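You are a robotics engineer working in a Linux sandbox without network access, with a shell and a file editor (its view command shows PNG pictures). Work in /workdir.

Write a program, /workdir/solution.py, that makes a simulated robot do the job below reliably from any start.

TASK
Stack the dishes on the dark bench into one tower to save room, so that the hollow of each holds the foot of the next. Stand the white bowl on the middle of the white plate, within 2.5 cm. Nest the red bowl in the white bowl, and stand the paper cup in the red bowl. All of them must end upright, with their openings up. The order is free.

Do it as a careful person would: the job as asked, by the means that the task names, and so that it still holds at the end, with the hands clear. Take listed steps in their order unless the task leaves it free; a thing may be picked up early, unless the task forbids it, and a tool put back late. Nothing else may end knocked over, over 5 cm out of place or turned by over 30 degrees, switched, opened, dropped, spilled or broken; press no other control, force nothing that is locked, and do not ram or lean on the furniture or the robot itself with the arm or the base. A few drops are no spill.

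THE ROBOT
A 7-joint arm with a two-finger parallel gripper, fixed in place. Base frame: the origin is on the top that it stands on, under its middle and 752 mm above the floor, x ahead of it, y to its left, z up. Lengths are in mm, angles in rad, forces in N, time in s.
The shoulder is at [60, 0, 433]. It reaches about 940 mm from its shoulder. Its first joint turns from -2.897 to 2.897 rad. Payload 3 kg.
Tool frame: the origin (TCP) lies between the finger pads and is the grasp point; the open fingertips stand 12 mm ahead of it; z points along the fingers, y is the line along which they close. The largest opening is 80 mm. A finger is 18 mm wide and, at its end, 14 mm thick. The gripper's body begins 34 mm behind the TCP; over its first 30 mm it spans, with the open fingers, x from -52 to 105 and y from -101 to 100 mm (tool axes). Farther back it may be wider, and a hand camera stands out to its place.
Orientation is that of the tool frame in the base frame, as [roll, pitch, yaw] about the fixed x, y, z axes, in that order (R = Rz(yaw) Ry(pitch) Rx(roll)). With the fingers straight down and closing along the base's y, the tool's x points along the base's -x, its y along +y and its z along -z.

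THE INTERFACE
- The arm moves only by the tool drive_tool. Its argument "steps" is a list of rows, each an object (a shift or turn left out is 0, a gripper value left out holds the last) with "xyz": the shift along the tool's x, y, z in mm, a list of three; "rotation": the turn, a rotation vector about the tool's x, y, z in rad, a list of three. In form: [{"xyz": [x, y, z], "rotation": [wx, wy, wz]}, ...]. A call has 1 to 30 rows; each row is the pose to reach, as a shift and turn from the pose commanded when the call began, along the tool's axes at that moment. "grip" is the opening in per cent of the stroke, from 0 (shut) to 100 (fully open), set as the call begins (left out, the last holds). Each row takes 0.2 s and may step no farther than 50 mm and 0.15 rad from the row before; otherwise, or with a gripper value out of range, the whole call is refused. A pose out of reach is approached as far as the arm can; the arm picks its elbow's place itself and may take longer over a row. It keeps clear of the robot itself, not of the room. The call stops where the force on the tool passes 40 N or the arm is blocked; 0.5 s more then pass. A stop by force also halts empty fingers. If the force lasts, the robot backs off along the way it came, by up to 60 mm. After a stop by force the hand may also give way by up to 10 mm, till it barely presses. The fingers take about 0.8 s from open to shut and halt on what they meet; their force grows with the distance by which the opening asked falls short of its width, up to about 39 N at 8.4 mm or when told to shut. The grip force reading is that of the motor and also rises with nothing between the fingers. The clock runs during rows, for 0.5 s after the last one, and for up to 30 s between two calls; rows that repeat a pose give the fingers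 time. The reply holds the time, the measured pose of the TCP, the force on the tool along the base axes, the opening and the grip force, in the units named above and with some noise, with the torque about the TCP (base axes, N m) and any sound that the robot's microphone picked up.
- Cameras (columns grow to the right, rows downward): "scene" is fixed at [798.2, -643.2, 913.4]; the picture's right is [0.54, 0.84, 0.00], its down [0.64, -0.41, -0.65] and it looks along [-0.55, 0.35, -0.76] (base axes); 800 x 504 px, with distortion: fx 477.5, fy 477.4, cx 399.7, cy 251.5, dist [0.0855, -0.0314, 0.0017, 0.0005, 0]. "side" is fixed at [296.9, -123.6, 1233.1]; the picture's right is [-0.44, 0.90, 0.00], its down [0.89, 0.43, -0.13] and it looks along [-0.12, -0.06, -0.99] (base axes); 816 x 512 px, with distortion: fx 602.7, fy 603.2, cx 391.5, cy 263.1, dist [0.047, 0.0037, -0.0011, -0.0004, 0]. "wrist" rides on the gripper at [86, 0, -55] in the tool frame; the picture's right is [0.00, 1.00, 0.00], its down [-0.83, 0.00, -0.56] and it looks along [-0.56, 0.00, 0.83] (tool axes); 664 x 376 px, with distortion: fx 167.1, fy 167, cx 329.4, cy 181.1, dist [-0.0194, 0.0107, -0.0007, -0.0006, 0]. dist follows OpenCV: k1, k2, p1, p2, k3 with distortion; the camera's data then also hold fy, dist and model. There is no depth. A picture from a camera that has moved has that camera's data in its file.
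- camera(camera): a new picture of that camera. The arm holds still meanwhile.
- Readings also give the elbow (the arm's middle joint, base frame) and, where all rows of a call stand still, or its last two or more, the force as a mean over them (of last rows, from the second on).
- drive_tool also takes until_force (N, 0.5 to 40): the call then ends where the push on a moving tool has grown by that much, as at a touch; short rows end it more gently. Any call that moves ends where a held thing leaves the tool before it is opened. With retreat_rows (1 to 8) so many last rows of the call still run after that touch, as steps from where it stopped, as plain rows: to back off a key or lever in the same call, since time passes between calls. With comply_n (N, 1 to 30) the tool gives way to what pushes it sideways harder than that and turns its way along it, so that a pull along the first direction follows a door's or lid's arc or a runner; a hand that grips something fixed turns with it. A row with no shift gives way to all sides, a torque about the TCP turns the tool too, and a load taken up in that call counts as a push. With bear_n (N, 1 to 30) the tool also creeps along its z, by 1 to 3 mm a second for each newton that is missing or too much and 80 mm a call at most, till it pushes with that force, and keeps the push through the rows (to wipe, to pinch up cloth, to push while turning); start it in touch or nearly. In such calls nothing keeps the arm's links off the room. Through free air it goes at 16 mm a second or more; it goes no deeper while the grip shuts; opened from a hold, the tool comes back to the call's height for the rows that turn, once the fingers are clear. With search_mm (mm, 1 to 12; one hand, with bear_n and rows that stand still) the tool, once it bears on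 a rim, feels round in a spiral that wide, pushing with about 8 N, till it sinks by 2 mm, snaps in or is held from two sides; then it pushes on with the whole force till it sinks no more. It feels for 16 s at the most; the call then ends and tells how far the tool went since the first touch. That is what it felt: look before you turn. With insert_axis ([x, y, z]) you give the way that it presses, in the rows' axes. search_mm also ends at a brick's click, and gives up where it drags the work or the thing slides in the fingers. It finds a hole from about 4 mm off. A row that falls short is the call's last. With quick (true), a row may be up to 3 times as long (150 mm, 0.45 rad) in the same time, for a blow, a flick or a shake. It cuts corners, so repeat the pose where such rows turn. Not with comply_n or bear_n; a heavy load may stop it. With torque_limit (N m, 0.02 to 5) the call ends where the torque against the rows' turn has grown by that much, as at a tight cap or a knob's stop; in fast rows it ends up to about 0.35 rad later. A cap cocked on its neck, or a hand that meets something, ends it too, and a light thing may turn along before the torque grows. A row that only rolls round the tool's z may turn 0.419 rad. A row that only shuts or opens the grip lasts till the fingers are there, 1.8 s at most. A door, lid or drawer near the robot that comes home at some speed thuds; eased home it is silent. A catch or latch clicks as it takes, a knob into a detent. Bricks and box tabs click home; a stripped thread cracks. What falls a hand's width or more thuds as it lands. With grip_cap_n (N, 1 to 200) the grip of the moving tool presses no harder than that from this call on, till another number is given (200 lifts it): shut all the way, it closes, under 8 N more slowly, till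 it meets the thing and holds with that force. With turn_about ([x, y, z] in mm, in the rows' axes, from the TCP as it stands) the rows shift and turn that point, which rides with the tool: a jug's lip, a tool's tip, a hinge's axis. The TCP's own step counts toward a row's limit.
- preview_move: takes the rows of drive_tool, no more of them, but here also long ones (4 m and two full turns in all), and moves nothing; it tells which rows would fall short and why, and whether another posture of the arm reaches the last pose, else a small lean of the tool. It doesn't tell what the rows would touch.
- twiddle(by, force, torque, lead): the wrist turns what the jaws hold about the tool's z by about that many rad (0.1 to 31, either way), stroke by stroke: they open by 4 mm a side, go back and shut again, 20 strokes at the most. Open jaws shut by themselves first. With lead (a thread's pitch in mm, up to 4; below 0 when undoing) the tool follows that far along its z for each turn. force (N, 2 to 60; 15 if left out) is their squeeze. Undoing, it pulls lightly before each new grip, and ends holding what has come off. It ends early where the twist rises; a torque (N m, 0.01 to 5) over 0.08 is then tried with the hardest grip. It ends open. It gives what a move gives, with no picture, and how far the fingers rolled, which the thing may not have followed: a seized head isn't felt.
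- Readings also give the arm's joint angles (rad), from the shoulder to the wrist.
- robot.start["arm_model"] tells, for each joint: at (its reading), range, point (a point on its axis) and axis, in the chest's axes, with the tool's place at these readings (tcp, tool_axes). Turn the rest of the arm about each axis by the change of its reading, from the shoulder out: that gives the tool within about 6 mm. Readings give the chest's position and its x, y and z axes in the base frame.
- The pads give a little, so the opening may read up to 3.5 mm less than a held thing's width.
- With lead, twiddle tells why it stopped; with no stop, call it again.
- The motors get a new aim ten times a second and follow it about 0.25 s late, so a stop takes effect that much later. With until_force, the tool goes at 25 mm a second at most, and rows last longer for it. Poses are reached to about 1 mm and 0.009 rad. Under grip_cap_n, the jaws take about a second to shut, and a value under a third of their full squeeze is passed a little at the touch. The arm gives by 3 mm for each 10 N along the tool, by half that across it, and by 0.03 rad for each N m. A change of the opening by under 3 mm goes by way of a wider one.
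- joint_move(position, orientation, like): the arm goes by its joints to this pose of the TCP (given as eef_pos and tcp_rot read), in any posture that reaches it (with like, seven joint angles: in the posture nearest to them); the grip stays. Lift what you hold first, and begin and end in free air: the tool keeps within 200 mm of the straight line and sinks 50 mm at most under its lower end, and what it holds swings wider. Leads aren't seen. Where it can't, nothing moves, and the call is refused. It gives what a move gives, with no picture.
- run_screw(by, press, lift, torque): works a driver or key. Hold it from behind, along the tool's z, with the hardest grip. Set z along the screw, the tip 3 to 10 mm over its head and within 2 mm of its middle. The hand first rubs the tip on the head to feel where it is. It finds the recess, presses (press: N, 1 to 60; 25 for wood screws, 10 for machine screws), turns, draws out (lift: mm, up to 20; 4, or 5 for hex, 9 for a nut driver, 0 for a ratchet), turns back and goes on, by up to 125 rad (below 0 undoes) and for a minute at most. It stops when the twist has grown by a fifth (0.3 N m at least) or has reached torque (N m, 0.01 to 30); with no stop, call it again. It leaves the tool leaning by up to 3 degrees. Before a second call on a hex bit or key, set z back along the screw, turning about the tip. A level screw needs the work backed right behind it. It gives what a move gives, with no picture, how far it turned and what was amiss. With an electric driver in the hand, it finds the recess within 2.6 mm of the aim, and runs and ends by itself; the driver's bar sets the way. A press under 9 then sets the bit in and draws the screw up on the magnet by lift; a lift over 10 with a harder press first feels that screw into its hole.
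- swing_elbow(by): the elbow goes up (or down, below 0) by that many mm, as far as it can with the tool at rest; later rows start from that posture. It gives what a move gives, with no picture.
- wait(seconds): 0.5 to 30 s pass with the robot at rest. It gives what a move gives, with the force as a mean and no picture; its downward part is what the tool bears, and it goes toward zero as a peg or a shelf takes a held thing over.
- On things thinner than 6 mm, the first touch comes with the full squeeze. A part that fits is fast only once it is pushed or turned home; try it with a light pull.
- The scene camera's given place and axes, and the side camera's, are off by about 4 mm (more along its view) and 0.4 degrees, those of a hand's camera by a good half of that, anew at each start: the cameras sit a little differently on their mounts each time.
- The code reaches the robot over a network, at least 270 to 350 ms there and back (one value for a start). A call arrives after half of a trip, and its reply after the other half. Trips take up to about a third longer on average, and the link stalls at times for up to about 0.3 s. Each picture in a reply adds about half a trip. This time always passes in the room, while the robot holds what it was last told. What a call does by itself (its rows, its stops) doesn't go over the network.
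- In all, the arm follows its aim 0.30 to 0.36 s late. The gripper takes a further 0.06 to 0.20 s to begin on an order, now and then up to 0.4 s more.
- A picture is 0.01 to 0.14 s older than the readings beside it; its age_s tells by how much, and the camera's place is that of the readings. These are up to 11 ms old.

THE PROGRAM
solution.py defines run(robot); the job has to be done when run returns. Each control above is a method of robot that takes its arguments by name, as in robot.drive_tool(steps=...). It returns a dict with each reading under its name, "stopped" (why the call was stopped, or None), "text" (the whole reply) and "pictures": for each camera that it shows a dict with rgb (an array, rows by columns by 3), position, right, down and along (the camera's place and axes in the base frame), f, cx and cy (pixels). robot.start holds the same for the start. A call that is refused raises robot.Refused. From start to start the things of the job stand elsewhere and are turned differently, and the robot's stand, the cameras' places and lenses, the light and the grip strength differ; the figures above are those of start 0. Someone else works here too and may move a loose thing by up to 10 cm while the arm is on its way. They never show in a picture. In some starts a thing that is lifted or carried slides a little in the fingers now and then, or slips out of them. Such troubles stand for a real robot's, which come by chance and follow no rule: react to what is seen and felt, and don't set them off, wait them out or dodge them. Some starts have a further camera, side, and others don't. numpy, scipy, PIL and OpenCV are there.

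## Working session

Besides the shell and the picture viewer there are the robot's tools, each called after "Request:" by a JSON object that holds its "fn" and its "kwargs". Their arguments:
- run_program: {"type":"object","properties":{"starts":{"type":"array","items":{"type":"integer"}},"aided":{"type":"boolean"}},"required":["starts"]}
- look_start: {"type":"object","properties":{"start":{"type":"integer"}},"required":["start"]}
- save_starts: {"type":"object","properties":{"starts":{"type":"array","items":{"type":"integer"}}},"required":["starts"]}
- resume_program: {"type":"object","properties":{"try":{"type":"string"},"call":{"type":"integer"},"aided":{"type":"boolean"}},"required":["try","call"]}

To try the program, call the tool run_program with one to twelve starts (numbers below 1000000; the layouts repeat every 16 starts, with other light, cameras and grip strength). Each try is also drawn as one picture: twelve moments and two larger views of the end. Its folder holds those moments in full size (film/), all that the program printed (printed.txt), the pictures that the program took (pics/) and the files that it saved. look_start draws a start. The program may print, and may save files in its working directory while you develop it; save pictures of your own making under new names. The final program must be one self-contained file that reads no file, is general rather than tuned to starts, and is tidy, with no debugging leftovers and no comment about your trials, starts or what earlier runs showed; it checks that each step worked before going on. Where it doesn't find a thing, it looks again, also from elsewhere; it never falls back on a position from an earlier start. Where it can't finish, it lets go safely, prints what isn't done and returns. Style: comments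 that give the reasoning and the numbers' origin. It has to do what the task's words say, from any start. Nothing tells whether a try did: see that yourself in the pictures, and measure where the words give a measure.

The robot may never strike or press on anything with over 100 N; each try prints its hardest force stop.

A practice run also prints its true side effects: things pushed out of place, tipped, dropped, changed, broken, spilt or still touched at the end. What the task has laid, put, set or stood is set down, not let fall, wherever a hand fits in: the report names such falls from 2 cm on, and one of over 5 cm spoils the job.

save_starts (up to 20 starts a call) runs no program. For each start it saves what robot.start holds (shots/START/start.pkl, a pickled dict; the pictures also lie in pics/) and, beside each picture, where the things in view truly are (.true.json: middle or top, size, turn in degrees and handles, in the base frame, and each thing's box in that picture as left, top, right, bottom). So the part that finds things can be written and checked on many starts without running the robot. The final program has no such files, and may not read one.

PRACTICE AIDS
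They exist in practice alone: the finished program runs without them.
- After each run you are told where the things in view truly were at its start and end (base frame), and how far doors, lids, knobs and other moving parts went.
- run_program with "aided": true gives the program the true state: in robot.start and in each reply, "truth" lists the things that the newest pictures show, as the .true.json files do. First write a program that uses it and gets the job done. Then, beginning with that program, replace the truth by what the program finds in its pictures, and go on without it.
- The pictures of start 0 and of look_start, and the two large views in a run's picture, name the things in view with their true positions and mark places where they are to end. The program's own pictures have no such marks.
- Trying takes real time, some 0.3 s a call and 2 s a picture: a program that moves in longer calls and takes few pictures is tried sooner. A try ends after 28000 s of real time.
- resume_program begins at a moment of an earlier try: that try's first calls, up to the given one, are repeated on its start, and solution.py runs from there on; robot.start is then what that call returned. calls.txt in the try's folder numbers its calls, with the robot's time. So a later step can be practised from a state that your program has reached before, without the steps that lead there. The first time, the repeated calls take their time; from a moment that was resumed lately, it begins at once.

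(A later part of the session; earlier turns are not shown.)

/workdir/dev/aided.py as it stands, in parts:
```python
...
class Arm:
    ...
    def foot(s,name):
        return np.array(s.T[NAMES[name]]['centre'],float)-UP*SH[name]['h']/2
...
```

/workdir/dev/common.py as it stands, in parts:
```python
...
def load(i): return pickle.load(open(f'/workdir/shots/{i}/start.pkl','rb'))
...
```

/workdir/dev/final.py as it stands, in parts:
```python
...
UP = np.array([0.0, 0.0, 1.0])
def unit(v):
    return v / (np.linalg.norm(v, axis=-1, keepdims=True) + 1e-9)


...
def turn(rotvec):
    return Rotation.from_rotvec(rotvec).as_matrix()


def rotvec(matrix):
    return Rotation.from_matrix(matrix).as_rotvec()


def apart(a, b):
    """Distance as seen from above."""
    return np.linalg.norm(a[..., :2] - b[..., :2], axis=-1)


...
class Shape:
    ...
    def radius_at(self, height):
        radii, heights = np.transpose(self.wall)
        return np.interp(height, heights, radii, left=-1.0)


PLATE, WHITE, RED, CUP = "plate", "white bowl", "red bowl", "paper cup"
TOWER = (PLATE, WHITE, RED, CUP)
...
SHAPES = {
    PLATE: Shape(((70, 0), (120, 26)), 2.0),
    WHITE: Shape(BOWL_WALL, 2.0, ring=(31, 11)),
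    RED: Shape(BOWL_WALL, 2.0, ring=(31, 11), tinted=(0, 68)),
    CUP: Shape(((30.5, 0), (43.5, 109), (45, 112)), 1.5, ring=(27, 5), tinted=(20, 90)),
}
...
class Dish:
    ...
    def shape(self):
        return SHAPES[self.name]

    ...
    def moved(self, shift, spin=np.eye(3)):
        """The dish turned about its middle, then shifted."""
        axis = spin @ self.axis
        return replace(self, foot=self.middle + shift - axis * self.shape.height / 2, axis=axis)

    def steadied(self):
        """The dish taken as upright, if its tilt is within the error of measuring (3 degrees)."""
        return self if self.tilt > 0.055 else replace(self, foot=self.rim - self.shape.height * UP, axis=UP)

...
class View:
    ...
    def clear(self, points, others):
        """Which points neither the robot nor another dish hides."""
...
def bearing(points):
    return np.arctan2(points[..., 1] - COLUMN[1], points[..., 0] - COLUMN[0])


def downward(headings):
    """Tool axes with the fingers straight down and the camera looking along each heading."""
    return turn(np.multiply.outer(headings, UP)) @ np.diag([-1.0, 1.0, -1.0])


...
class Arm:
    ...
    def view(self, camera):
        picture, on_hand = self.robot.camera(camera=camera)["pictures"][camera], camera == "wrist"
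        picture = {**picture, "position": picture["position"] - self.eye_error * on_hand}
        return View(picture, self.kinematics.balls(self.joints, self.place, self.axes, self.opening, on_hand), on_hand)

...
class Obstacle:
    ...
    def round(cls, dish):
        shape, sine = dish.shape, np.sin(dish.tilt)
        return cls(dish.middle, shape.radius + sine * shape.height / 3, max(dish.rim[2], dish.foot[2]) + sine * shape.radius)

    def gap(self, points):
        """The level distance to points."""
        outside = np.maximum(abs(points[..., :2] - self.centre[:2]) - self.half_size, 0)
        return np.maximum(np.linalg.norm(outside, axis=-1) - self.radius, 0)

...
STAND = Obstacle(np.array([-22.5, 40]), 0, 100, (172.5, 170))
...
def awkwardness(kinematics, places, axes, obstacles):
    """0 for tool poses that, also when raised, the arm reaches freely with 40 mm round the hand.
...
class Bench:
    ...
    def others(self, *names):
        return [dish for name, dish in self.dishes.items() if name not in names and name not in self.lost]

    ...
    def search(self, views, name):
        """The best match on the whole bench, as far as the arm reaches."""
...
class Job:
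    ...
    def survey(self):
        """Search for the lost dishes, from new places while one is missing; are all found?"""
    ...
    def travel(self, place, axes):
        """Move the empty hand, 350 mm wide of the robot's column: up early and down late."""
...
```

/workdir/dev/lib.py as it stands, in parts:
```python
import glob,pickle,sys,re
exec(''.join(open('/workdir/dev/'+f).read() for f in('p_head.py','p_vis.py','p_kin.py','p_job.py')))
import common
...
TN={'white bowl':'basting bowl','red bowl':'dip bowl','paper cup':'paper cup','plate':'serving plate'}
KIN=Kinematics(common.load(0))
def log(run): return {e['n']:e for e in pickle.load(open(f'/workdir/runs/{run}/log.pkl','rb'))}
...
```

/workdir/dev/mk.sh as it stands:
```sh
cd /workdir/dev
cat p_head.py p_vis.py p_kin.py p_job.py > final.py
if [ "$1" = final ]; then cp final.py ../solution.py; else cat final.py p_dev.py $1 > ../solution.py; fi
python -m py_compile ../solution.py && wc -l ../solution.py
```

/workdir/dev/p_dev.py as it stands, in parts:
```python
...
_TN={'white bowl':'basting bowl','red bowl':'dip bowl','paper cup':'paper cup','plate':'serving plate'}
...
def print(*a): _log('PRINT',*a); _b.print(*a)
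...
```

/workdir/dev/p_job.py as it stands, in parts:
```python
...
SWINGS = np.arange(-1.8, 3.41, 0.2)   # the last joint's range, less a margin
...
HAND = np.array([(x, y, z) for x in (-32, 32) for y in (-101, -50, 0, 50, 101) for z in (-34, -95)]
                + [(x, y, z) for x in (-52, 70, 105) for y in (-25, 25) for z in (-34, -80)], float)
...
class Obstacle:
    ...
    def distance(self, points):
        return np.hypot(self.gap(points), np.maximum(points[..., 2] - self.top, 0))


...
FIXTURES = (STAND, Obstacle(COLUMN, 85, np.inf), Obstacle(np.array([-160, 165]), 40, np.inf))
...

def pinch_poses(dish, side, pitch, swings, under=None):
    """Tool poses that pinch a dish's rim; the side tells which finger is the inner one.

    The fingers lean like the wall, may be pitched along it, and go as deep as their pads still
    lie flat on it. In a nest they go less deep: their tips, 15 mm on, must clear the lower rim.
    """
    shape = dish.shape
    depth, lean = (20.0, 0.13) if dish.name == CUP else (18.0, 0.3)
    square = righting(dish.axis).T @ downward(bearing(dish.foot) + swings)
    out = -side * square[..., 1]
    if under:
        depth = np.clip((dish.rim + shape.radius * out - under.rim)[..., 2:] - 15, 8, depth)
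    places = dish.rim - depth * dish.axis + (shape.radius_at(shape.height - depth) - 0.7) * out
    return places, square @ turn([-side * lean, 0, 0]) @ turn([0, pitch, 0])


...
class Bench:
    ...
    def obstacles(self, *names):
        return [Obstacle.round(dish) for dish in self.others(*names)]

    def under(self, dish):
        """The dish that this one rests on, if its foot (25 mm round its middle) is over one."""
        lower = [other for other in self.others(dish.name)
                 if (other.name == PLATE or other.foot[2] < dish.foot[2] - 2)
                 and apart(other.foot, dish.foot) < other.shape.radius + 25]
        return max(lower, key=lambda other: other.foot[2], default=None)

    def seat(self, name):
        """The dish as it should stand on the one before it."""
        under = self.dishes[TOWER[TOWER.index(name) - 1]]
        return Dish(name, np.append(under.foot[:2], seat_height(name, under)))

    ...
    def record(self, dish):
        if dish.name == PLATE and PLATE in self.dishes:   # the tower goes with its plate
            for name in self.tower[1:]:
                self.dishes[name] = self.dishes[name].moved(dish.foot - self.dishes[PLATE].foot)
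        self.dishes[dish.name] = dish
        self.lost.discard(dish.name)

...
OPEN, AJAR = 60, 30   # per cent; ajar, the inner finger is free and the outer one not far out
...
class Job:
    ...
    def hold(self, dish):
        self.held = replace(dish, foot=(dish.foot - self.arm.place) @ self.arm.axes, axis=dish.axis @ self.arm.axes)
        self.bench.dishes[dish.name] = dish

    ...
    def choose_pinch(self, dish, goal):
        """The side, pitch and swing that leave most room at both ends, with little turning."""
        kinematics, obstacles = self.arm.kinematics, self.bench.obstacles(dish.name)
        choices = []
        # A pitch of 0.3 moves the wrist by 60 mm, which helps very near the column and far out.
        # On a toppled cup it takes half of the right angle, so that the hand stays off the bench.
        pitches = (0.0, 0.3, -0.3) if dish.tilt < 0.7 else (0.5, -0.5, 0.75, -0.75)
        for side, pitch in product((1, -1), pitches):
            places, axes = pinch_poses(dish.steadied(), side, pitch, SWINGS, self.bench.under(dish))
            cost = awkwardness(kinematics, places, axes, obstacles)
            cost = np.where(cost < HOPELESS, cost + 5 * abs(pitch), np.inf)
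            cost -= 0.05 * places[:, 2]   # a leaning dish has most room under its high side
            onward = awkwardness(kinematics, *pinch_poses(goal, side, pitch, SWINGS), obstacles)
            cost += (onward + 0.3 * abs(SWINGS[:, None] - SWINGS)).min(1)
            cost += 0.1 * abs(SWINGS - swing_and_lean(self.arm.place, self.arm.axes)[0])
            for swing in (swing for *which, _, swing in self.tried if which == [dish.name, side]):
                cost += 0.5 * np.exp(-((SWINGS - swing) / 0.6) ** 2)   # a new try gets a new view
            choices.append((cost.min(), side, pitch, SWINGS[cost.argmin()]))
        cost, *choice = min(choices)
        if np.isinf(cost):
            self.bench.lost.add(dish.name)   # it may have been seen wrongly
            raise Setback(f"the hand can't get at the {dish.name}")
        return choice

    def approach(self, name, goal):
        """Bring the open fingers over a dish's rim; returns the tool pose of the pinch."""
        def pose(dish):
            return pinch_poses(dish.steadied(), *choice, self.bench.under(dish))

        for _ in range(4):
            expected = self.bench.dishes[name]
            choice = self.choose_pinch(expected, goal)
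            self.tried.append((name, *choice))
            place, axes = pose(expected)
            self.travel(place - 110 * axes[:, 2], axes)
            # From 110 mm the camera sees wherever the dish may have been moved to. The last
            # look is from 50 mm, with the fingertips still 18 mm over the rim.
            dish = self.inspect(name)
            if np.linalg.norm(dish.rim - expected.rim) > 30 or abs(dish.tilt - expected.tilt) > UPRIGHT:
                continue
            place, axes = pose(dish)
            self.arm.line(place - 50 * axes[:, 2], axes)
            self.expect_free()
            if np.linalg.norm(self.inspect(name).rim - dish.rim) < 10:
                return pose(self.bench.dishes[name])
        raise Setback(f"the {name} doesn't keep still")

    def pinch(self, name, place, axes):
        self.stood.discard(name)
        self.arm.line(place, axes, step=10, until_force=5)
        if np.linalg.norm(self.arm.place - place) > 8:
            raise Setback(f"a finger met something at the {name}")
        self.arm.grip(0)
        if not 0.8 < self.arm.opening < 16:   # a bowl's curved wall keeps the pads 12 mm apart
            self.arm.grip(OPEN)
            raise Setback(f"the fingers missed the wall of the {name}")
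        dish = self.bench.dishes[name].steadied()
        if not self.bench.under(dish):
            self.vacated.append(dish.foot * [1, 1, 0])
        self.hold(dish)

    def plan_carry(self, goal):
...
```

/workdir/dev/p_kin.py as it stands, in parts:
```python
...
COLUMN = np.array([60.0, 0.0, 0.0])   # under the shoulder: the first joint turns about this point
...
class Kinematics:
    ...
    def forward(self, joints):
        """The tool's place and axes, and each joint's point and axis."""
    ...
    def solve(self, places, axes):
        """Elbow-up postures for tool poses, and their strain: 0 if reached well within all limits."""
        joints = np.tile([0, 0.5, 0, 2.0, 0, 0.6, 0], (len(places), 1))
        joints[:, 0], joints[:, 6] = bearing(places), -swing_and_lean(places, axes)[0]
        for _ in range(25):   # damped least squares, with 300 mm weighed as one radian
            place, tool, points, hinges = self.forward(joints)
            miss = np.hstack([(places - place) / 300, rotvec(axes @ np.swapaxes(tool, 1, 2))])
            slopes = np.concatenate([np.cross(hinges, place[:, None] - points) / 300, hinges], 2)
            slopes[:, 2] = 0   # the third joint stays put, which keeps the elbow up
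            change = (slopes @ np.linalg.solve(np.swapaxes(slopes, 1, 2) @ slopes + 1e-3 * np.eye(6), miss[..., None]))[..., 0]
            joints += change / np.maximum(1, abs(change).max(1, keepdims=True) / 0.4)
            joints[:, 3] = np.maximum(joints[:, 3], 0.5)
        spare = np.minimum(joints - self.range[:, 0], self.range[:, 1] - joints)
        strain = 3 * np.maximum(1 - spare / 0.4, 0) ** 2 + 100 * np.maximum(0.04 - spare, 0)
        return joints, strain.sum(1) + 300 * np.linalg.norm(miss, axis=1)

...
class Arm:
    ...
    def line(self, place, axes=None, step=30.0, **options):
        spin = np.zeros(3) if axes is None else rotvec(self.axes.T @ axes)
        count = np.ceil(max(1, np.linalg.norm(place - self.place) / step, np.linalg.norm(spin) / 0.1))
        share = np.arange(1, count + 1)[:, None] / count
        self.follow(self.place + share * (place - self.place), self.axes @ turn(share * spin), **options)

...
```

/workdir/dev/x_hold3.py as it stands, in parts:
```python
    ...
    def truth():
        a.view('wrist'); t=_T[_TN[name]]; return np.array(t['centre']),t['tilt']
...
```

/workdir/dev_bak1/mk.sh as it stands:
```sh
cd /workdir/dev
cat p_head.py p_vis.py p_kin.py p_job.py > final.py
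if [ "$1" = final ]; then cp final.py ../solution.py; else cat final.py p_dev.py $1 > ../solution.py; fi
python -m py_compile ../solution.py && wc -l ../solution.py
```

View /workdir/runs/032_start235/film.png

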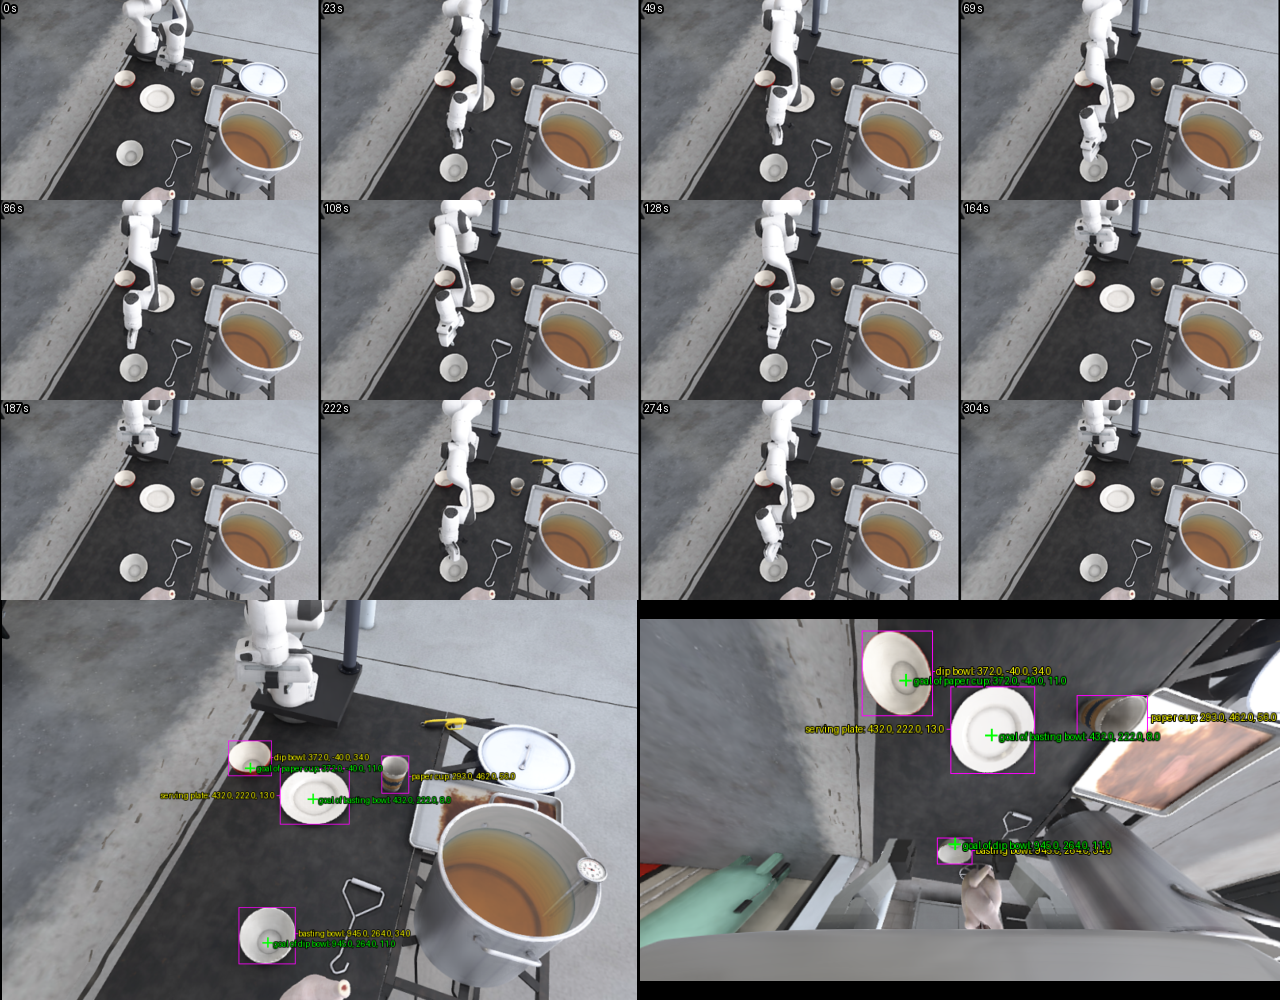

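```bash
cd /workdir/dev && cat moved.py; cat t_plan.py; python - <<'E'
import re,glob,numpy as np
# distance of dishes from the column after a move by someone else
out=[]
for f in sorted(glob.glob('/workdir/runs/0[12][0-9]_*/log.txt')+glob.glob('/workdir/runs/03*/log.txt')):
    if re.search(r'01[0-4]_|017_',f): continue
    first={}; done=set()
    for l in open(f):
        if 'DROP' in l or 'Setback' in l and 'slipped' in l: break
        m=re.search(r'(SEE|HOLD) (.*) foot \[(.*?)\]',l)
        if not m: continue
        p=np.array(eval('['+m[3]+']'))
        if m[1]=='HOLD': done.add(m[2]); continue
        if m[2] in done: continue
        q=first.setdefault(m[2],p)
        if np.linalg.norm(p-q)>35:
            r=lambda v:round(float(np.hypot(v[0]-60,v[1])))
            out.append((r(q),r(p),m[2][:5])); done.add(m[2])
print(len(out),sorted(set(out)))
E
```

```text
from lib import *
for d in sorted(sum([glob.glob('/workdir/runs/'+a) for a in sys.argv[1:]],[])):
    try: L=pickle.load(open(d+'/log.pkl','rb'))
    except Exception: continue
    if not L or not isinstance(L[0],dict) or 'truth' not in L[0]: continue
    last={}; out=[]; touched=set()
    for e in L:
        h=e.get('held'); 
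        if h: touched.add(h[0])
        for k in TOWER:
            t=e['truth'].get(TN[k])
            if not t: continue
            c=np.array(t['centre'])
            if k in last and apart(c,last[k])>25 and not (h and h[0]==k) and abs(c[2]-last[k][2])<8: out.append('%s@%s tower%d %s->%s r%d->%d d%d'%(k,e['tag'],len(e.get('tower',[])),last[k][:2],c[:2],apart(last[k],COLUMN),apart(c,COLUMN),apart(c,last[k])))
            last[k]=c
    if out: print(d.split('/')[-1],' | '.join(out))
from lib import *
import time
np.set_printoptions(precision=2,suppress=True,linewidth=200)
class Rb:
    Refused=RuntimeError
def plan(i,move=None):
    r=Rb(); r.start=common.load(i); j=Job(r); T=common.truth(i); b=j.bench
    for k in TOWER: b.record(Dish(k,np.array(T[TN[k]]['centre'])*[1,1,0]))
    if move: b.record(Dish(move[0],np.array(move[1],float)))
    out=[]
    for k in TOWER[1:]:
        d=b.dishes[k]; g=b.seat(k); t=time.process_time(); c=j.choose_pinch(d,g); t=time.process_time()-t
        p,R=pinch_poses(d,*c); j.arm.place,j.arm.axes,j.arm.opening=p,R,5; j.hold(d)
        S={}
        j.arm.follow=lambda P,A,**o: S.update(P=P,A=A)
        j.carry(g); q,s=KIN.solve(S['P'],S['A']); z=S['P'][:,2]-p[2]
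        q0,s0=KIN.solve(np.array([p,p-110*R[:,2]]),np.array([R,R]))
        out.append('%s s%+d p%+.1f sw%.1f strain %.1f/%.1f carry %.1f j4 %.2f zmax %d high%d/%d'%(k[:3],*c,s0[0],s0[1],s.max(),max(q[:,3].max(),q0[:,3].max()),z.max(),(z>60).sum(),len(z)))
        b.record(g); b.tower.append(k); j.held=None; j.arm.place,j.arm.axes=S['P'][-1],S['A'][-1]
    print(i,move or '',' | '.join(out),'%.1fs'%t)
if __name__=='__main__':
    for i in range(16): plan(i)
    plan(12,(CUP,[205,-100,0])); plan(12,(CUP,[100,-190,0])); plan(0,(WHITE,[230,30,0])); plan(10,(CUP,[100,-180,0])); plan(2,(RED,[720,720,0])); plan(13,(RED,[40,290,0]))
34 [(224, 273, 'paper'), (225, 267, 'paper'), (236, 219, 'white'), (273, 313, 'white'), (285, 244, 'red b'), (301, 344, 'white'), (307, 353, 'plate'), (308, 316, 'red b'), (308, 356, 'plate'), (315, 365, 'red b'), (341, 415, 'white'), (358, 333, 'paper'), (362, 355, 'white'), (363, 371, 'white'), (365, 413, 'white'), (366, 433, 'white'), (370, 316, 'paper'), (378, 334, 'paper'), (383, 343, 'white'), (480, 531, 'white'), (488, 399, 'white'), (513, 465, 'white'), (522, 455, 'red b'), (523, 570, 'red b'), (544, 489, 'red b'), (548, 585, 'red b'), (566, 516, 'red b'), (568, 497, 'red b'), (570, 574, 'red b'), (700, 799, 'paper'), (757, 784, 'paper'), (834, 858, 'white'), (838, 917, 'white'), (874, 868, 'red b')]
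```

```bash
cd /workdir/dev && python - <<'E'
s=open('p_kin.py').read()
s=s.replace("            joints[:, 3] = np.maximum(joints[:, 3], 0.5)\n","            joints[:, 3] = np.maximum(joints[:, 3], 0.75)   # 7 mm short of full stretch: the model errs by 6\n")
open('p_kin.py','w').write(s)
s=open('p_job.py').read()
s=s.replace('''def pinch_poses(dish, side, pitch, swings, under=None):
''','''def overreach(dish):
    """How far a dish has to come nearer: the plain pinch gets to a rim 812 mm from the column.

    Half is made up by the hand's lean, and at 26 mm the open inner finger just clears the wall.
    """
    return np.clip((apart(dish.foot, COLUMN) - dish.shape.radius - 812) / 2, 0, 26)


def as_pinched(dish):
    """A dish as it will be in the shut jaws. Far out, they draw it in and tip it toward the robot."""
    dish, inward = dish.steadied(), unit((COLUMN - dish.foot) * [1, 1, 0])
    near_rim = dish.rim + dish.shape.radius * inward - 18 * UP
    spin = turn(np.cross(UP, inward) * overreach(dish) / 100)
    return replace(dish, foot=near_rim + overreach(dish) * inward + spin @ (dish.foot - near_rim), axis=spin @ dish.axis)


def pinch_poses(dish, side, pitch, swings, under=None):
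''')
s=s.replace("pinch_poses(dish.steadied(), side, pitch, SWINGS,","pinch_poses(as_pinched(dish), side, pitch, SWINGS,")
s=s.replace("return pinch_poses(dish.steadied(), *choice,","return pinch_poses(as_pinched(dish), *choice,")
s=s.replace('''            self.arm.line(place - 50 * axes[:, 2], axes)
''','''            self.arm.line(place - 50 * axes[:, 2], axes, grip=100 if overreach(dish) else OPEN)
''')
s=s.replace('''        dish = self.bench.dishes[name].steadied()
        if not self.bench.under(dish):
            self.vacated.append(dish.foot * [1, 1, 0])
        self.hold(dish)
''','''        dish = as_pinched(self.bench.dishes[name])
        if not self.bench.under(dish):
            self.vacated.append(dish.foot * [1, 1, 0])
        self.hold(dish)
''')
open('p_job.py','w').write(s)
E
cat > t13.py <<'E'
from lib import *
import time
np.set_printoptions(precision=2,suppress=True,linewidth=200)
class Rb:
    Refused=RuntimeError
def job(i):
    r=Rb(); r.start=common.load(i); j=Job(r); T=common.truth(i)
    for k in TOWER: j.bench.record(Dish(k,np.array(T[TN[k]]['centre'])*[1,1,0]))
    return j
def rate(j,k):
    b=j.bench; d=b.dishes[k]; g=b.seat(k)
    try: c=j.choose_pinch(d,g)
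    except Setback: b.lost.clear(); return None
    p,R=pinch_poses(as_pinched(d),*c); q,s=KIN.solve(np.array([p,p-110*R[:,2]]),np.array([R,R]))
    hand=p+HAND@R.T; room=np.min([hand[...,2],*(o.distance(hand) for o in (*FIXTURES,*b.obstacles(k)))])
    return c,p,R,q,s,room
if __name__=='__main__':
  for i,k in((11,WHITE),(8,CUP)):
    j=job(i); u=unit((j.bench.dishes[k].foot-COLUMN)*[1,1,0])
    for r in (range(870,990,12) if k==WHITE else range(820,930,14)):
        d=Dish(k,COLUMN+r*u); j.bench.record(d); x=rate(j,k)
        if not x: print(k,r,'none'); continue
        c,p,R,q,s,room=x
        print(k,r,'draw %.0f'%overreach(d),np.array(c),'off near point %.0f deg'%np.degrees(np.arccos(unit((p-d.foot)*[1,1,0])@-u)),'wall off %.0f z %.0f'%(apart(p,d.foot)-d.shape.radius_at(p[2]),p[2]),'j4 %.2f'%q[0,3],'strain',s,'room %.0f'%room)
E
python t13.py
```

```text
white bowl 870 draw 0 [-1.   0.   1.2] off near point 21 deg wall off -1 z 50 j4 0.97 strain [0. 0.] room 53
white bowl 882 draw 0 [-1.   0.   1.4] off near point 10 deg wall off -1 z 50 j4 0.91 strain [0.04 0.  ] room 53
white bowl 894 draw 3 [-1.   0.   1.4] off near point 9 deg wall off 3 z 50 j4 0.86 strain [0.13 0.  ] room 49
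white bowl 906 draw 9 [-1.   0.   1.4] off near point 9 deg wall off 8 z 51 j4 0.87 strain [0.15 0.  ] room 43
white bowl 918 draw 15 [-1.   0.   1.4] off near point 8 deg wall off 14 z 51 j4 0.87 strain [0.21 0.  ] room 37
white bowl 930 draw 21 [-1.   0.   1.6] off near point 1 deg wall off 20 z 51 j4 0.88 strain [0.26 0.  ] room 31
white bowl 942 draw 26 [-1.   0.   1.6] off near point 1 deg wall off 25 z 51 j4 0.82 strain [0.55 0.  ] room 26
white bowl 954 draw 26 [-1.   0.3  2.2] off near point 26 deg wall off 21 z 55 j4 0.75 strain [18.93  0.  ] room 20
white bowl 966 draw 26 [-1.   0.   1.4] off near point 7 deg wall off 25 z 52 j4 0.92 strain [255.88   0.  ] room 26
white bowl 978 draw 26 [-1.   0.   1.4] off near point 7 deg wall off 25 z 52 j4 0.75 strain [248.31   0.  ] room 26
paper cup 820 draw 0 [-1.   0.3  2.2] off near point 36 deg wall off -1 z 92 j4 1.23 strain [0. 0.] room 102
paper cup 834 draw 0 [-1.   0.3  2.2] off near point 36 deg wall off -1 z 92 j4 1.12 strain [0. 0.] room 102
paper cup 848 draw 0 [-1.   0.3  2.2] off near point 36 deg wall off -1 z 92 j4 0.99 strain [0. 0.] room 102
paper cup 862 draw 2 [-1.   0.3  2.2] off near point 34 deg wall off 1 z 92 j4 0.90 strain [0. 0.] room 99
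paper cup 876 draw 9 [-1.   0.3  2.2] off near point 30 deg wall off 7 z 93 j4 0.92 strain [0. 0.] room 93
paper cup 890 draw 16 [-1.   0.3  2.2] off near point 26 deg wall off 13 z 94 j4 0.93 strain [0. 0.] room 86
paper cup 904 draw 23 [-1.   0.3  2.2] off near point 23 deg wall off 19 z 95 j4 0.92 strain [0.01 0.  ] room 79
paper cup 918 draw 26 [-1.   0.3  2.2] off near point 22 deg wall off 22 z 95 j4 0.79 strain [0.28 0.  ] room 77
```

```bash
cd /workdir/dev && python - <<'E'
s=open('p_kin.py').read()
old=s[s.index("        for _ in range(25):   # damped"):s.index("        spare = np.minimum(")]
new='''        stretch = 0.75   # the elbow 7 mm short of full reach, as the model errs by 6
        for step in range(25):   # damped least squares, with 300 mm weighed as one radian
            place, tool, points, hinges = self.forward(joints)
            miss = np.hstack([(places - place) / 300, rotvec(axes @ np.swapaxes(tool, 1, 2))])
            slopes = np.concatenate([np.cross(hinges, place[:, None] - points) / 300, hinges], 2)
            slopes[:, 2] = 0   # the third joint stays put, which keeps the elbow up
            slopes[(joints[:, 3] <= stretch) & (step > 12), 3] = 0
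            damped = np.swapaxes(slopes, 1, 2) @ slopes + 1e-3 * np.eye(6)
            change = (slopes @ np.linalg.solve(damped, miss[..., None]))[..., 0]
            joints += change / np.maximum(1, abs(change).max(1, keepdims=True) / 0.4)
            joints[:, 3] = np.maximum(joints[:, 3], stretch)
'''
s=s.replace(old,new)
open('p_kin.py','w').write(s)
E
python t13.py | grep white; cat > t14.py <<'E'
from t13 import *
import sys
rng=np.random.default_rng(int(sys.argv[1])); n=0
for i in range(int(sys.argv[1]),16,2):
    for k in TOWER:
        for a in np.arange(0,6.28,0.785)+rng.uniform(0,0.78):
            j=job(i); b=j.bench; d=b.dishes[k].moved(rng.uniform(75,100)*np.array([np.cos(a),np.sin(a),0]))
            for m in TOWER[1:max(TOWER.index(k),1)]: b.record(b.seat(m)); b.tower.append(m)
            if STAND.gap(d.foot)<d.shape.radius or any(apart(o.foot,d.foot)<o.shape.radius+d.shape.radius for o in b.others(k)): continue
            b.record(d); n+=1
            if k==PLATE:
                for m in TOWER[1:]:
                    g=b.seat(m); c=min(awkwardness(KIN,*pinch_poses(g,s,p,SWINGS),b.obstacles(m)).min() for s in(1,-1) for p in(0,.3,-.3)); b.record(g); b.tower.append(m)
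                    if c>5: print(i,'plate at',d.foot.round(),'r %.0f'%apart(d.foot,COLUMN),m,'goal cost %.1f'%c)
                continue
            x=rate(j,k)
            if not x: print(i,k,d.foot.round(),'r %.0f'%apart(d.foot,COLUMN),'NONE'); continue
            c,p,R,q,s,room=x
            if s.max()>3.2 or room<22: print(i,k,d.foot.round(),'r %.0f'%apart(d.foot,COLUMN),np.array(c),'strain',s,'room %.0f'%room,'j4 %.2f'%q[:,3].max())
print(n,'cases')
E
export OMP_NUM_THREADS=1 OPENBLAS_NUM_THREADS=1; (timeout 550 python t14.py 0 > /tmp/a0.txt & timeout 550 python t14.py 1 > /tmp/a1.txt; wait); cat /tmp/a0.txt /tmp/a1.txt
```

```text
white bowl 870 draw 0 [-1.   0.   1.2] off near point 21 deg wall off -1 z 50 j4 0.97 strain [0. 0.] room 53
white bowl 882 draw 0 [-1.   0.   1.4] off near point 10 deg wall off -1 z 50 j4 0.91 strain [0.04 0.  ] room 53
white bowl 894 draw 3 [-1.   0.   1.4] off near point 9 deg wall off 3 z 50 j4 0.86 strain [0.13 0.  ] room 49
white bowl 906 draw 9 [-1.   0.   1.4] off near point 9 deg wall off 8 z 51 j4 0.87 strain [0.15 0.  ] room 43
white bowl 918 draw 15 [-1.   0.   1.4] off near point 8 deg wall off 14 z 51 j4 0.87 strain [0.21 0.  ] room 37
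white bowl 930 draw 21 [-1.   0.   1.6] off near point 1 deg wall off 20 z 51 j4 0.88 strain [0.26 0.  ] room 31
white bowl 942 draw 26 [-1.   0.   1.6] off near point 1 deg wall off 25 z 51 j4 0.82 strain [0.55 0.  ] room 26
white bowl 954 draw 26 [-1.   0.   1.6] off near point 1 deg wall off 25 z 51 j4 0.75 strain [8.4 0. ] room 26
white bowl 966 draw 26 [-1.   0.   1.6] off near point 1 deg wall off 25 z 51 j4 0.75 strain [19.43  0.  ] room 26
white bowl 978 draw 26 [-1.   0.   1.6] off near point 1 deg wall off 25 z 51 j4 0.75 strain [30.48  0.  ] room 26
2 red bowl [725. 682.   0.] r 953 [-1.   0.   1.6] strain [7.39 0.  ] room 26 j4 1.45
2 red bowl [692. 737.   0.] r 971 [-1.   0.   1.6] strain [23.8  0. ] room 26 j4 1.34
8 red bowl [1019.  203.    0.] r 981 [-1.   0.   1.6] strain [32.79  0.  ] room 26 j4 1.28
8 red bowl [1004.  133.    0.] r 953 [-1.   0.   1.6] strain [7.56 0.  ] room 26 j4 1.45
12 white bowl [214. 621.   0.] r 640 [-1.   0.  -1.4] strain [0.   5.94] room 53 j4 0.89
14 red bowl [764. 662.   0.] r 966 [ 1.   0.  -1.6] strain [19.41  0.  ] room 26 j4 1.37
235 cases
3 red bowl [ 464. -517.    0.] r 657 [1. 0. 1.] strain [0.   3.46] room 53 j4 0.88
7 red bowl [ 796. -632.    0.] r 971 [-1.   0.   1.6] strain [23.49  0.  ] room 26 j4 1.34
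224 cases
```

```bash
cd /workdir && cat > dev/x_far.py <<'E'

_build=Job.build
def build(self):
    a=self.arm; self.survey()
    name=max(TOWER[1:],key=lambda k:apart(self.bench.dishes[k].foot,COLUMN)-SHAPES[k].radius)
    seed=int(abs(a.robot.start['pictures']['scene']['position'][0]*100)); target=[905,925,935,945,955,962][seed%6]
    if seed%3==0 and apart(self.bench.dishes[CUP].foot,COLUMN)>780: name,target=CUP,890
    c=np.array(_T[_TN[name]]['centre'],float)*[1,1,0]; r=apart(c,COLUMN); u=unit(c-COLUMN)
    lean,z,off=(0.45,36,35+39) if name==CUP else (0.55,45,72+38.5)
    axes=downward(bearing(c)+np.pi/2)@turn([lean,0,0])
    self.travel(COLUMN+u*(r-off-15)+(z+90)*UP,axes); a.line(COLUMN+u*(r-off-15)+z*UP,axes,step=15); a.line(COLUMN+u*(target-off)+z*UP,axes,step=6)
    a.line(a.place-u*40+60*UP); a.line(a.place-u*100+120*UP); a.view('scene'); a.view('wrist')
    t=_T[_TN[name]]; print('PUSHED',name,'to r %.0f tilt %d'%(apart(np.array(t['centre']),COLUMN),t['tilt']))
    self.bench.lost.add(name)
    return _build(self)
Job.build=build
E
sh dev/mk.sh x_far.py
```

```text
1192 ../solution.py
```

Request:
{"fn": "run_program", "kwargs": {"starts": [251,267,283,242,258,247,263,248,264,280,254,270], "aided": true}}

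```text
start 251: the program ran to its end; ended at 148 s after 66 calls; force stops 0; side effects: none; picture: runs/033_start251/film.png
truly, at the start (base frame, mm): basting bowl middle [876.0, 212.0, 34.0], turned 54.0 degrees; serving plate middle [432.0, 222.0, 13.0], turned 87.0 degrees; dip bowl middle [372.0, -40.0, 34.0], turned 15.0 degrees; paper cup middle [293.0, 462.0, 56.0], turned 176.0 degrees
truly, at the end (base frame, mm): basting bowl middle [432.0, 223.0, 39.0], turned -2.0 degrees; serving plate middle [432.0, 222.0, 13.0], turned 87.0 degrees; dip bowl middle [433.0, 223.0, 64.0], turned 46.0 degrees; paper cup middle [431.0, 224.0, 94.0], turned 146.0 degrees
truly, parts that move: yellow lighter trigger slides from 0 (shut) to 9 (open) mm: -0 at the start, -0 to -0 on the way, -0 at the end
PUSHED white bowl to r 933 tilt 0
Done: plate, white bowl, red bowl and paper cup stand in one tower.

start 267: the program ran to its end; ended at 146 s after 66 calls; force stops 0; side effects: none; picture: runs/033_start267/film.png
truly, at the start (base frame, mm): basting bowl middle [876.0, 212.0, 34.0], turned 54.0 degrees; serving plate middle [432.0, 222.0, 13.0], turned 87.0 degrees; dip bowl middle [372.0, -40.0, 34.0], turned 15.0 degrees; paper cup middle [293.0, 462.0, 56.0], turned 176.0 degrees
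truly, at the end (base frame, mm): basting bowl middle [434.0, 221.0, 39.0], turned 13.0 degrees; serving plate middle [432.0, 222.0, 13.0], turned 87.0 degrees; dip bowl middle [430.0, 222.0, 64.0], turned 55.0 degrees; paper cup middle [430.0, 221.0, 94.0], turned 144.0 degrees
truly, parts that move: yellow lighter trigger slides from 0 (shut) to 9 (open) mm: -0 at the start, -0 to -0 on the way, -0 at the end
PUSHED white bowl to r 898 tilt 0
Done: plate, white bowl, red bowl and paper cup stand in one tower.

start 283: the program ran to its end; ended at 154 s after 70 calls; force stops 0; side effects: none; picture: runs/033_start283/film.png
truly, at the start (base frame, mm): basting bowl middle [876.0, 212.0, 34.0], turned 54.0 degrees; serving plate middle [432.0, 222.0, 13.0], turned 87.0 degrees; dip bowl middle [372.0, -40.0, 34.0], turned 15.0 degrees; paper cup middle [293.0, 462.0, 56.0], turned 176.0 degrees
truly, at the end (base frame, mm): basting bowl middle [433.0, 221.0, 39.0], turned 1.0 degrees; serving plate middle [432.0, 222.0, 13.0], turned 87.0 degrees; dip bowl middle [434.0, 220.0, 64.0], turned 45.0 degrees; paper cup middle [437.0, 220.0, 94.0], turned 150.0 degrees; lifting hook middle [828.0, 468.0, 7.0], turned -4.0 degrees
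truly, parts that move: yellow lighter trigger slides from 0 (shut) to 9 (open) mm: -0 at the start, -0 to -0 on the way, -0 at the end
PUSHED white bowl to r 933 tilt 0
Done: plate, white bowl, red bowl and paper cup stand in one tower.

start 242: the program ran to its end; ended at 150 s after 65 calls; force stops 0; side effects: none; picture: runs/033_start242/film.png
truly, at the start (base frame, mm): basting bowl middle [306.0, 157.0, 34.0], turned 9.0 degrees; serving plate middle [399.0, 448.0, 13.0], turned 122.0 degrees; dip bowl middle [649.0, 662.0, 34.0], turned -60.0 degrees; paper cup middle [705.0, 378.0, 56.0], turned 162.0 degrees
truly, at the end (base frame, mm): basting bowl middle [397.0, 447.0, 39.0], turned 30.0 degrees; serving plate middle [400.0, 448.0, 13.0], turned 123.0 degrees; dip bowl middle [400.0, 449.0, 64.0], turned -89.0 degrees; paper cup middle [399.0, 448.0, 94.0], turned -174.0 degrees
truly, parts that move: yellow lighter trigger slides from 0 (shut) to 9 (open) mm: -0 at the start, -0 to -0 on the way, -0 at the end
PUSHED red bowl to r 882 tilt 0
Done: plate, white bowl, red bowl and paper cup stand in one tower.

start 258: the program ran to its end; ended at 141 s after 65 calls; force stops 0; side effects: none; picture: runs/033_start258/film.png
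truly, at the start (base frame, mm): basting bowl middle [306.0, 157.0, 34.0], turned 9.0 degrees; serving plate middle [399.0, 448.0, 13.0], turned 122.0 degrees; dip bowl middle [649.0, 662.0, 34.0], turned -60.0 degrees; paper cup middle [705.0, 378.0, 56.0], turned 162.0 degrees
truly, at the end (base frame, mm): basting bowl middle [398.0, 449.0, 39.0], turned 34.0 degrees; serving plate middle [400.0, 448.0, 13.0], turned 123.0 degrees; dip bowl middle [401.0, 449.0, 64.0], turned -22.0 degrees; paper cup middle [401.0, 450.0, 94.0], turned 180.0 degrees
truly, parts that move: yellow lighter trigger slides from 0 (shut) to 9 (open) mm: -0 at the start, -0 to -0 on the way, -0 at the end
PUSHED red bowl to r 855 tilt 0
Done: plate, white bowl, red bowl and paper cup stand in one tower.

start 247: the program ran to its end; ended at 139 s after 64 calls; force stops 0; side effects: none; picture: runs/033_start247/film.png
truly, at the start (base frame, mm): basting bowl middle [189.0, -242.0, 34.0], turned -165.0 degrees; serving plate middle [530.0, -343.0, 13.0], turned -46.0 degrees; dip bowl middle [724.0, -571.0, 34.0], turned 1.0 degrees; paper cup middle [236.0, -592.0, 56.0], turned -79.0 degrees
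truly, at the end (base frame, mm): basting bowl middle [533.0, -347.0, 39.0], turned -143.0 degrees; serving plate middle [532.0, -349.0, 13.0], turned -43.0 degrees; dip bowl middle [533.0, -347.0, 64.0], turned 15.0 degrees; paper cup middle [534.0, -349.0, 94.0], turned -46.0 degrees
truly, parts that move: yellow lighter trigger slides from 0 (shut) to 9 (open) mm: -0 at the start, -0 to -0 on the way, -0 at the end
PUSHED red bowl to r 935 tilt 0
Done: plate, white bowl, red bowl and paper cup stand in one tower.

start 263: the program ran to its end; ended at 139 s after 64 calls; force stops 0; side effects: none; picture: runs/033_start263/film.png
truly, at the start (base frame, mm): basting bowl middle [189.0, -242.0, 34.0], turned -165.0 degrees; serving plate middle [530.0, -343.0, 13.0], turned -46.0 degrees; dip bowl middle [724.0, -571.0, 34.0], turned 1.0 degrees; paper cup middle [236.0, -592.0, 56.0], turned -79.0 degrees
truly, at the end (base frame, mm): basting bowl middle [527.0, -339.0, 39.0], turned -136.0 degrees; serving plate middle [531.0, -344.0, 13.0], turned -45.0 degrees; dip bowl middle [528.0, -339.0, 64.0], turned -13.0 degrees; paper cup middle [526.0, -339.0, 94.0], turned -44.0 degrees
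truly, parts that move: yellow lighter trigger slides from 0 (shut) to 9 (open) mm: -0 at the start, -0 to -0 on the way, -0 at the end
PUSHED red bowl to r 857 tilt 0
Done: plate, white bowl, red bowl and paper cup stand in one tower.

start 248: the program ran to its end; ended at 157 s after 70 calls; force stops 0; side effects: none; picture: runs/033_start248/film.png
truly, at the start (base frame, mm): basting bowl middle [333.0, 105.0, 34.0], turned 130.0 degrees; serving plate middle [624.0, 100.0, 13.0], turned -1.0 degrees; dip bowl middle [927.0, 166.0, 34.0], turned -110.0 degrees; paper cup middle [846.0, -110.0, 56.0], turned -43.0 degrees
truly, at the end (base frame, mm): basting bowl middle [623.0, 102.0, 39.0], turned 117.0 degrees; serving plate middle [624.0, 100.0, 13.0], turned -1.0 degrees; dip bowl middle [623.0, 100.0, 64.0], turned -138.0 degrees; paper cup middle [624.0, 98.0, 94.0], turned -31.0 degrees
PUSHED red bowl to r 933 tilt 0
Done: plate, white bowl, red bowl and paper cup stand in one tower.

start 264: the program ran to its end; ended at 143 s after 64 calls; force stops 0; side effects: none; picture: runs/033_start264/film.png
truly, at the start (base frame, mm): basting bowl middle [333.0, 105.0, 34.0], turned 130.0 degrees; serving plate middle [624.0, 100.0, 13.0], turned -1.0 degrees; dip bowl middle [927.0, 166.0, 34.0], turned -110.0 degrees; paper cup middle [846.0, -110.0, 56.0], turned -43.0 degrees
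truly, at the end (base frame, mm): basting bowl middle [623.0, 99.0, 39.0], turned 128.0 degrees; serving plate middle [624.0, 100.0, 13.0], turned -1.0 degrees; dip bowl middle [623.0, 99.0, 64.0], turned -114.0 degrees; paper cup middle [622.0, 97.0, 94.0], turned -41.0 degrees
PUSHED paper cup to r 841 tilt 0
Done: plate, white bowl, red bowl and paper cup stand in one tower.

start 280: the program ran to its end; ended at 144 s after 65 calls; force stops 0; side effects: none; picture: runs/033_start280/film.png
truly, at the start (base frame, mm): basting bowl middle [333.0, 105.0, 34.0], turned 130.0 degrees; serving plate middle [624.0, 100.0, 13.0], turned -1.0 degrees; dip bowl middle [927.0, 166.0, 34.0], turned -110.0 degrees; paper cup middle [846.0, -110.0, 56.0], turned -43.0 degrees
truly, at the end (base frame, mm): basting bowl middle [623.0, 102.0, 39.0], turned 122.0 degrees; serving plate middle [624.0, 100.0, 13.0], turned -1.0 degrees; dip bowl middle [624.0, 102.0, 64.0], turned -106.0 degrees; paper cup middle [628.0, 100.0, 94.0], turned -27.0 degrees
truly, parts that move: yellow lighter trigger slides from 0 (shut) to 9 (open) mm: -0 at the start, -0 to -0 on the way, -0 at the end
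PUSHED paper cup to r 884 tilt 0
Done: plate, white bowl, red bowl and paper cup stand in one tower.

start 254: the program ran to its end; ended at 187 s after 86 calls; force stops 0; side effects: none; picture: runs/033_start254/film.png
truly, at the start (base frame, mm): basting bowl middle [400.0, 49.0, 34.0], turned -74.0 degrees; serving plate middle [535.0, 295.0, 13.0], turned 53.0 degrees; dip bowl middle [683.0, 609.0, 34.0], turned 46.0 degrees; paper cup middle [750.0, 119.0, 56.0], turned -148.0 degrees; lifting hook middle [382.0, -280.0, 7.0], turned -139.0 degrees
truly, at the end (base frame, mm): basting bowl middle [536.0, 295.0, 39.0], turned -53.0 degrees; serving plate middle [535.0, 295.0, 13.0], turned 53.0 degrees; dip bowl middle [539.0, 295.0, 64.0], turned 20.0 degrees; paper cup middle [538.0, 291.0, 94.0], turned -128.0 degrees
truly, parts that move: yellow lighter trigger slides from 0 (shut) to 9 (open) mm: -0 at the start, -0 to -0 on the way, -0 at the end
PUSHED red bowl to r 904 tilt 0
Setback: the white bowl slipped out of the fingers.
Done: plate, white bowl, red bowl and paper cup stand in one tower.

start 270: the program ran to its end; ended at 142 s after 67 calls; force stops 0; side effects: none; picture: runs/033_start270/film.png
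truly, at the start (base frame, mm): basting bowl middle [400.0, 49.0, 34.0], turned -74.0 degrees; serving plate middle [535.0, 295.0, 13.0], turned 53.0 degrees; dip bowl middle [683.0, 609.0, 34.0], turned 46.0 degrees; paper cup middle [750.0, 119.0, 56.0], turned -148.0 degrees; lifting hook middle [382.0, -280.0, 7.0], turned -139.0 degrees
truly, at the end (base frame, mm): basting bowl middle [534.0, 296.0, 39.0], turned -51.0 degrees; serving plate middle [535.0, 295.0, 13.0], turned 53.0 degrees; dip bowl middle [534.0, 294.0, 64.0], turned 21.0 degrees; paper cup middle [533.0, 292.0, 94.0], turned -122.0 degrees
truly, parts that move: yellow lighter trigger slides from 0 (shut) to 9 (open) mm: -0 at the start, -0 to -0 on the way, -0 at the end
PUSHED red bowl to r 903 tilt 0
Done: plate, white bowl, red bowl and paper cup stand in one tower.
```

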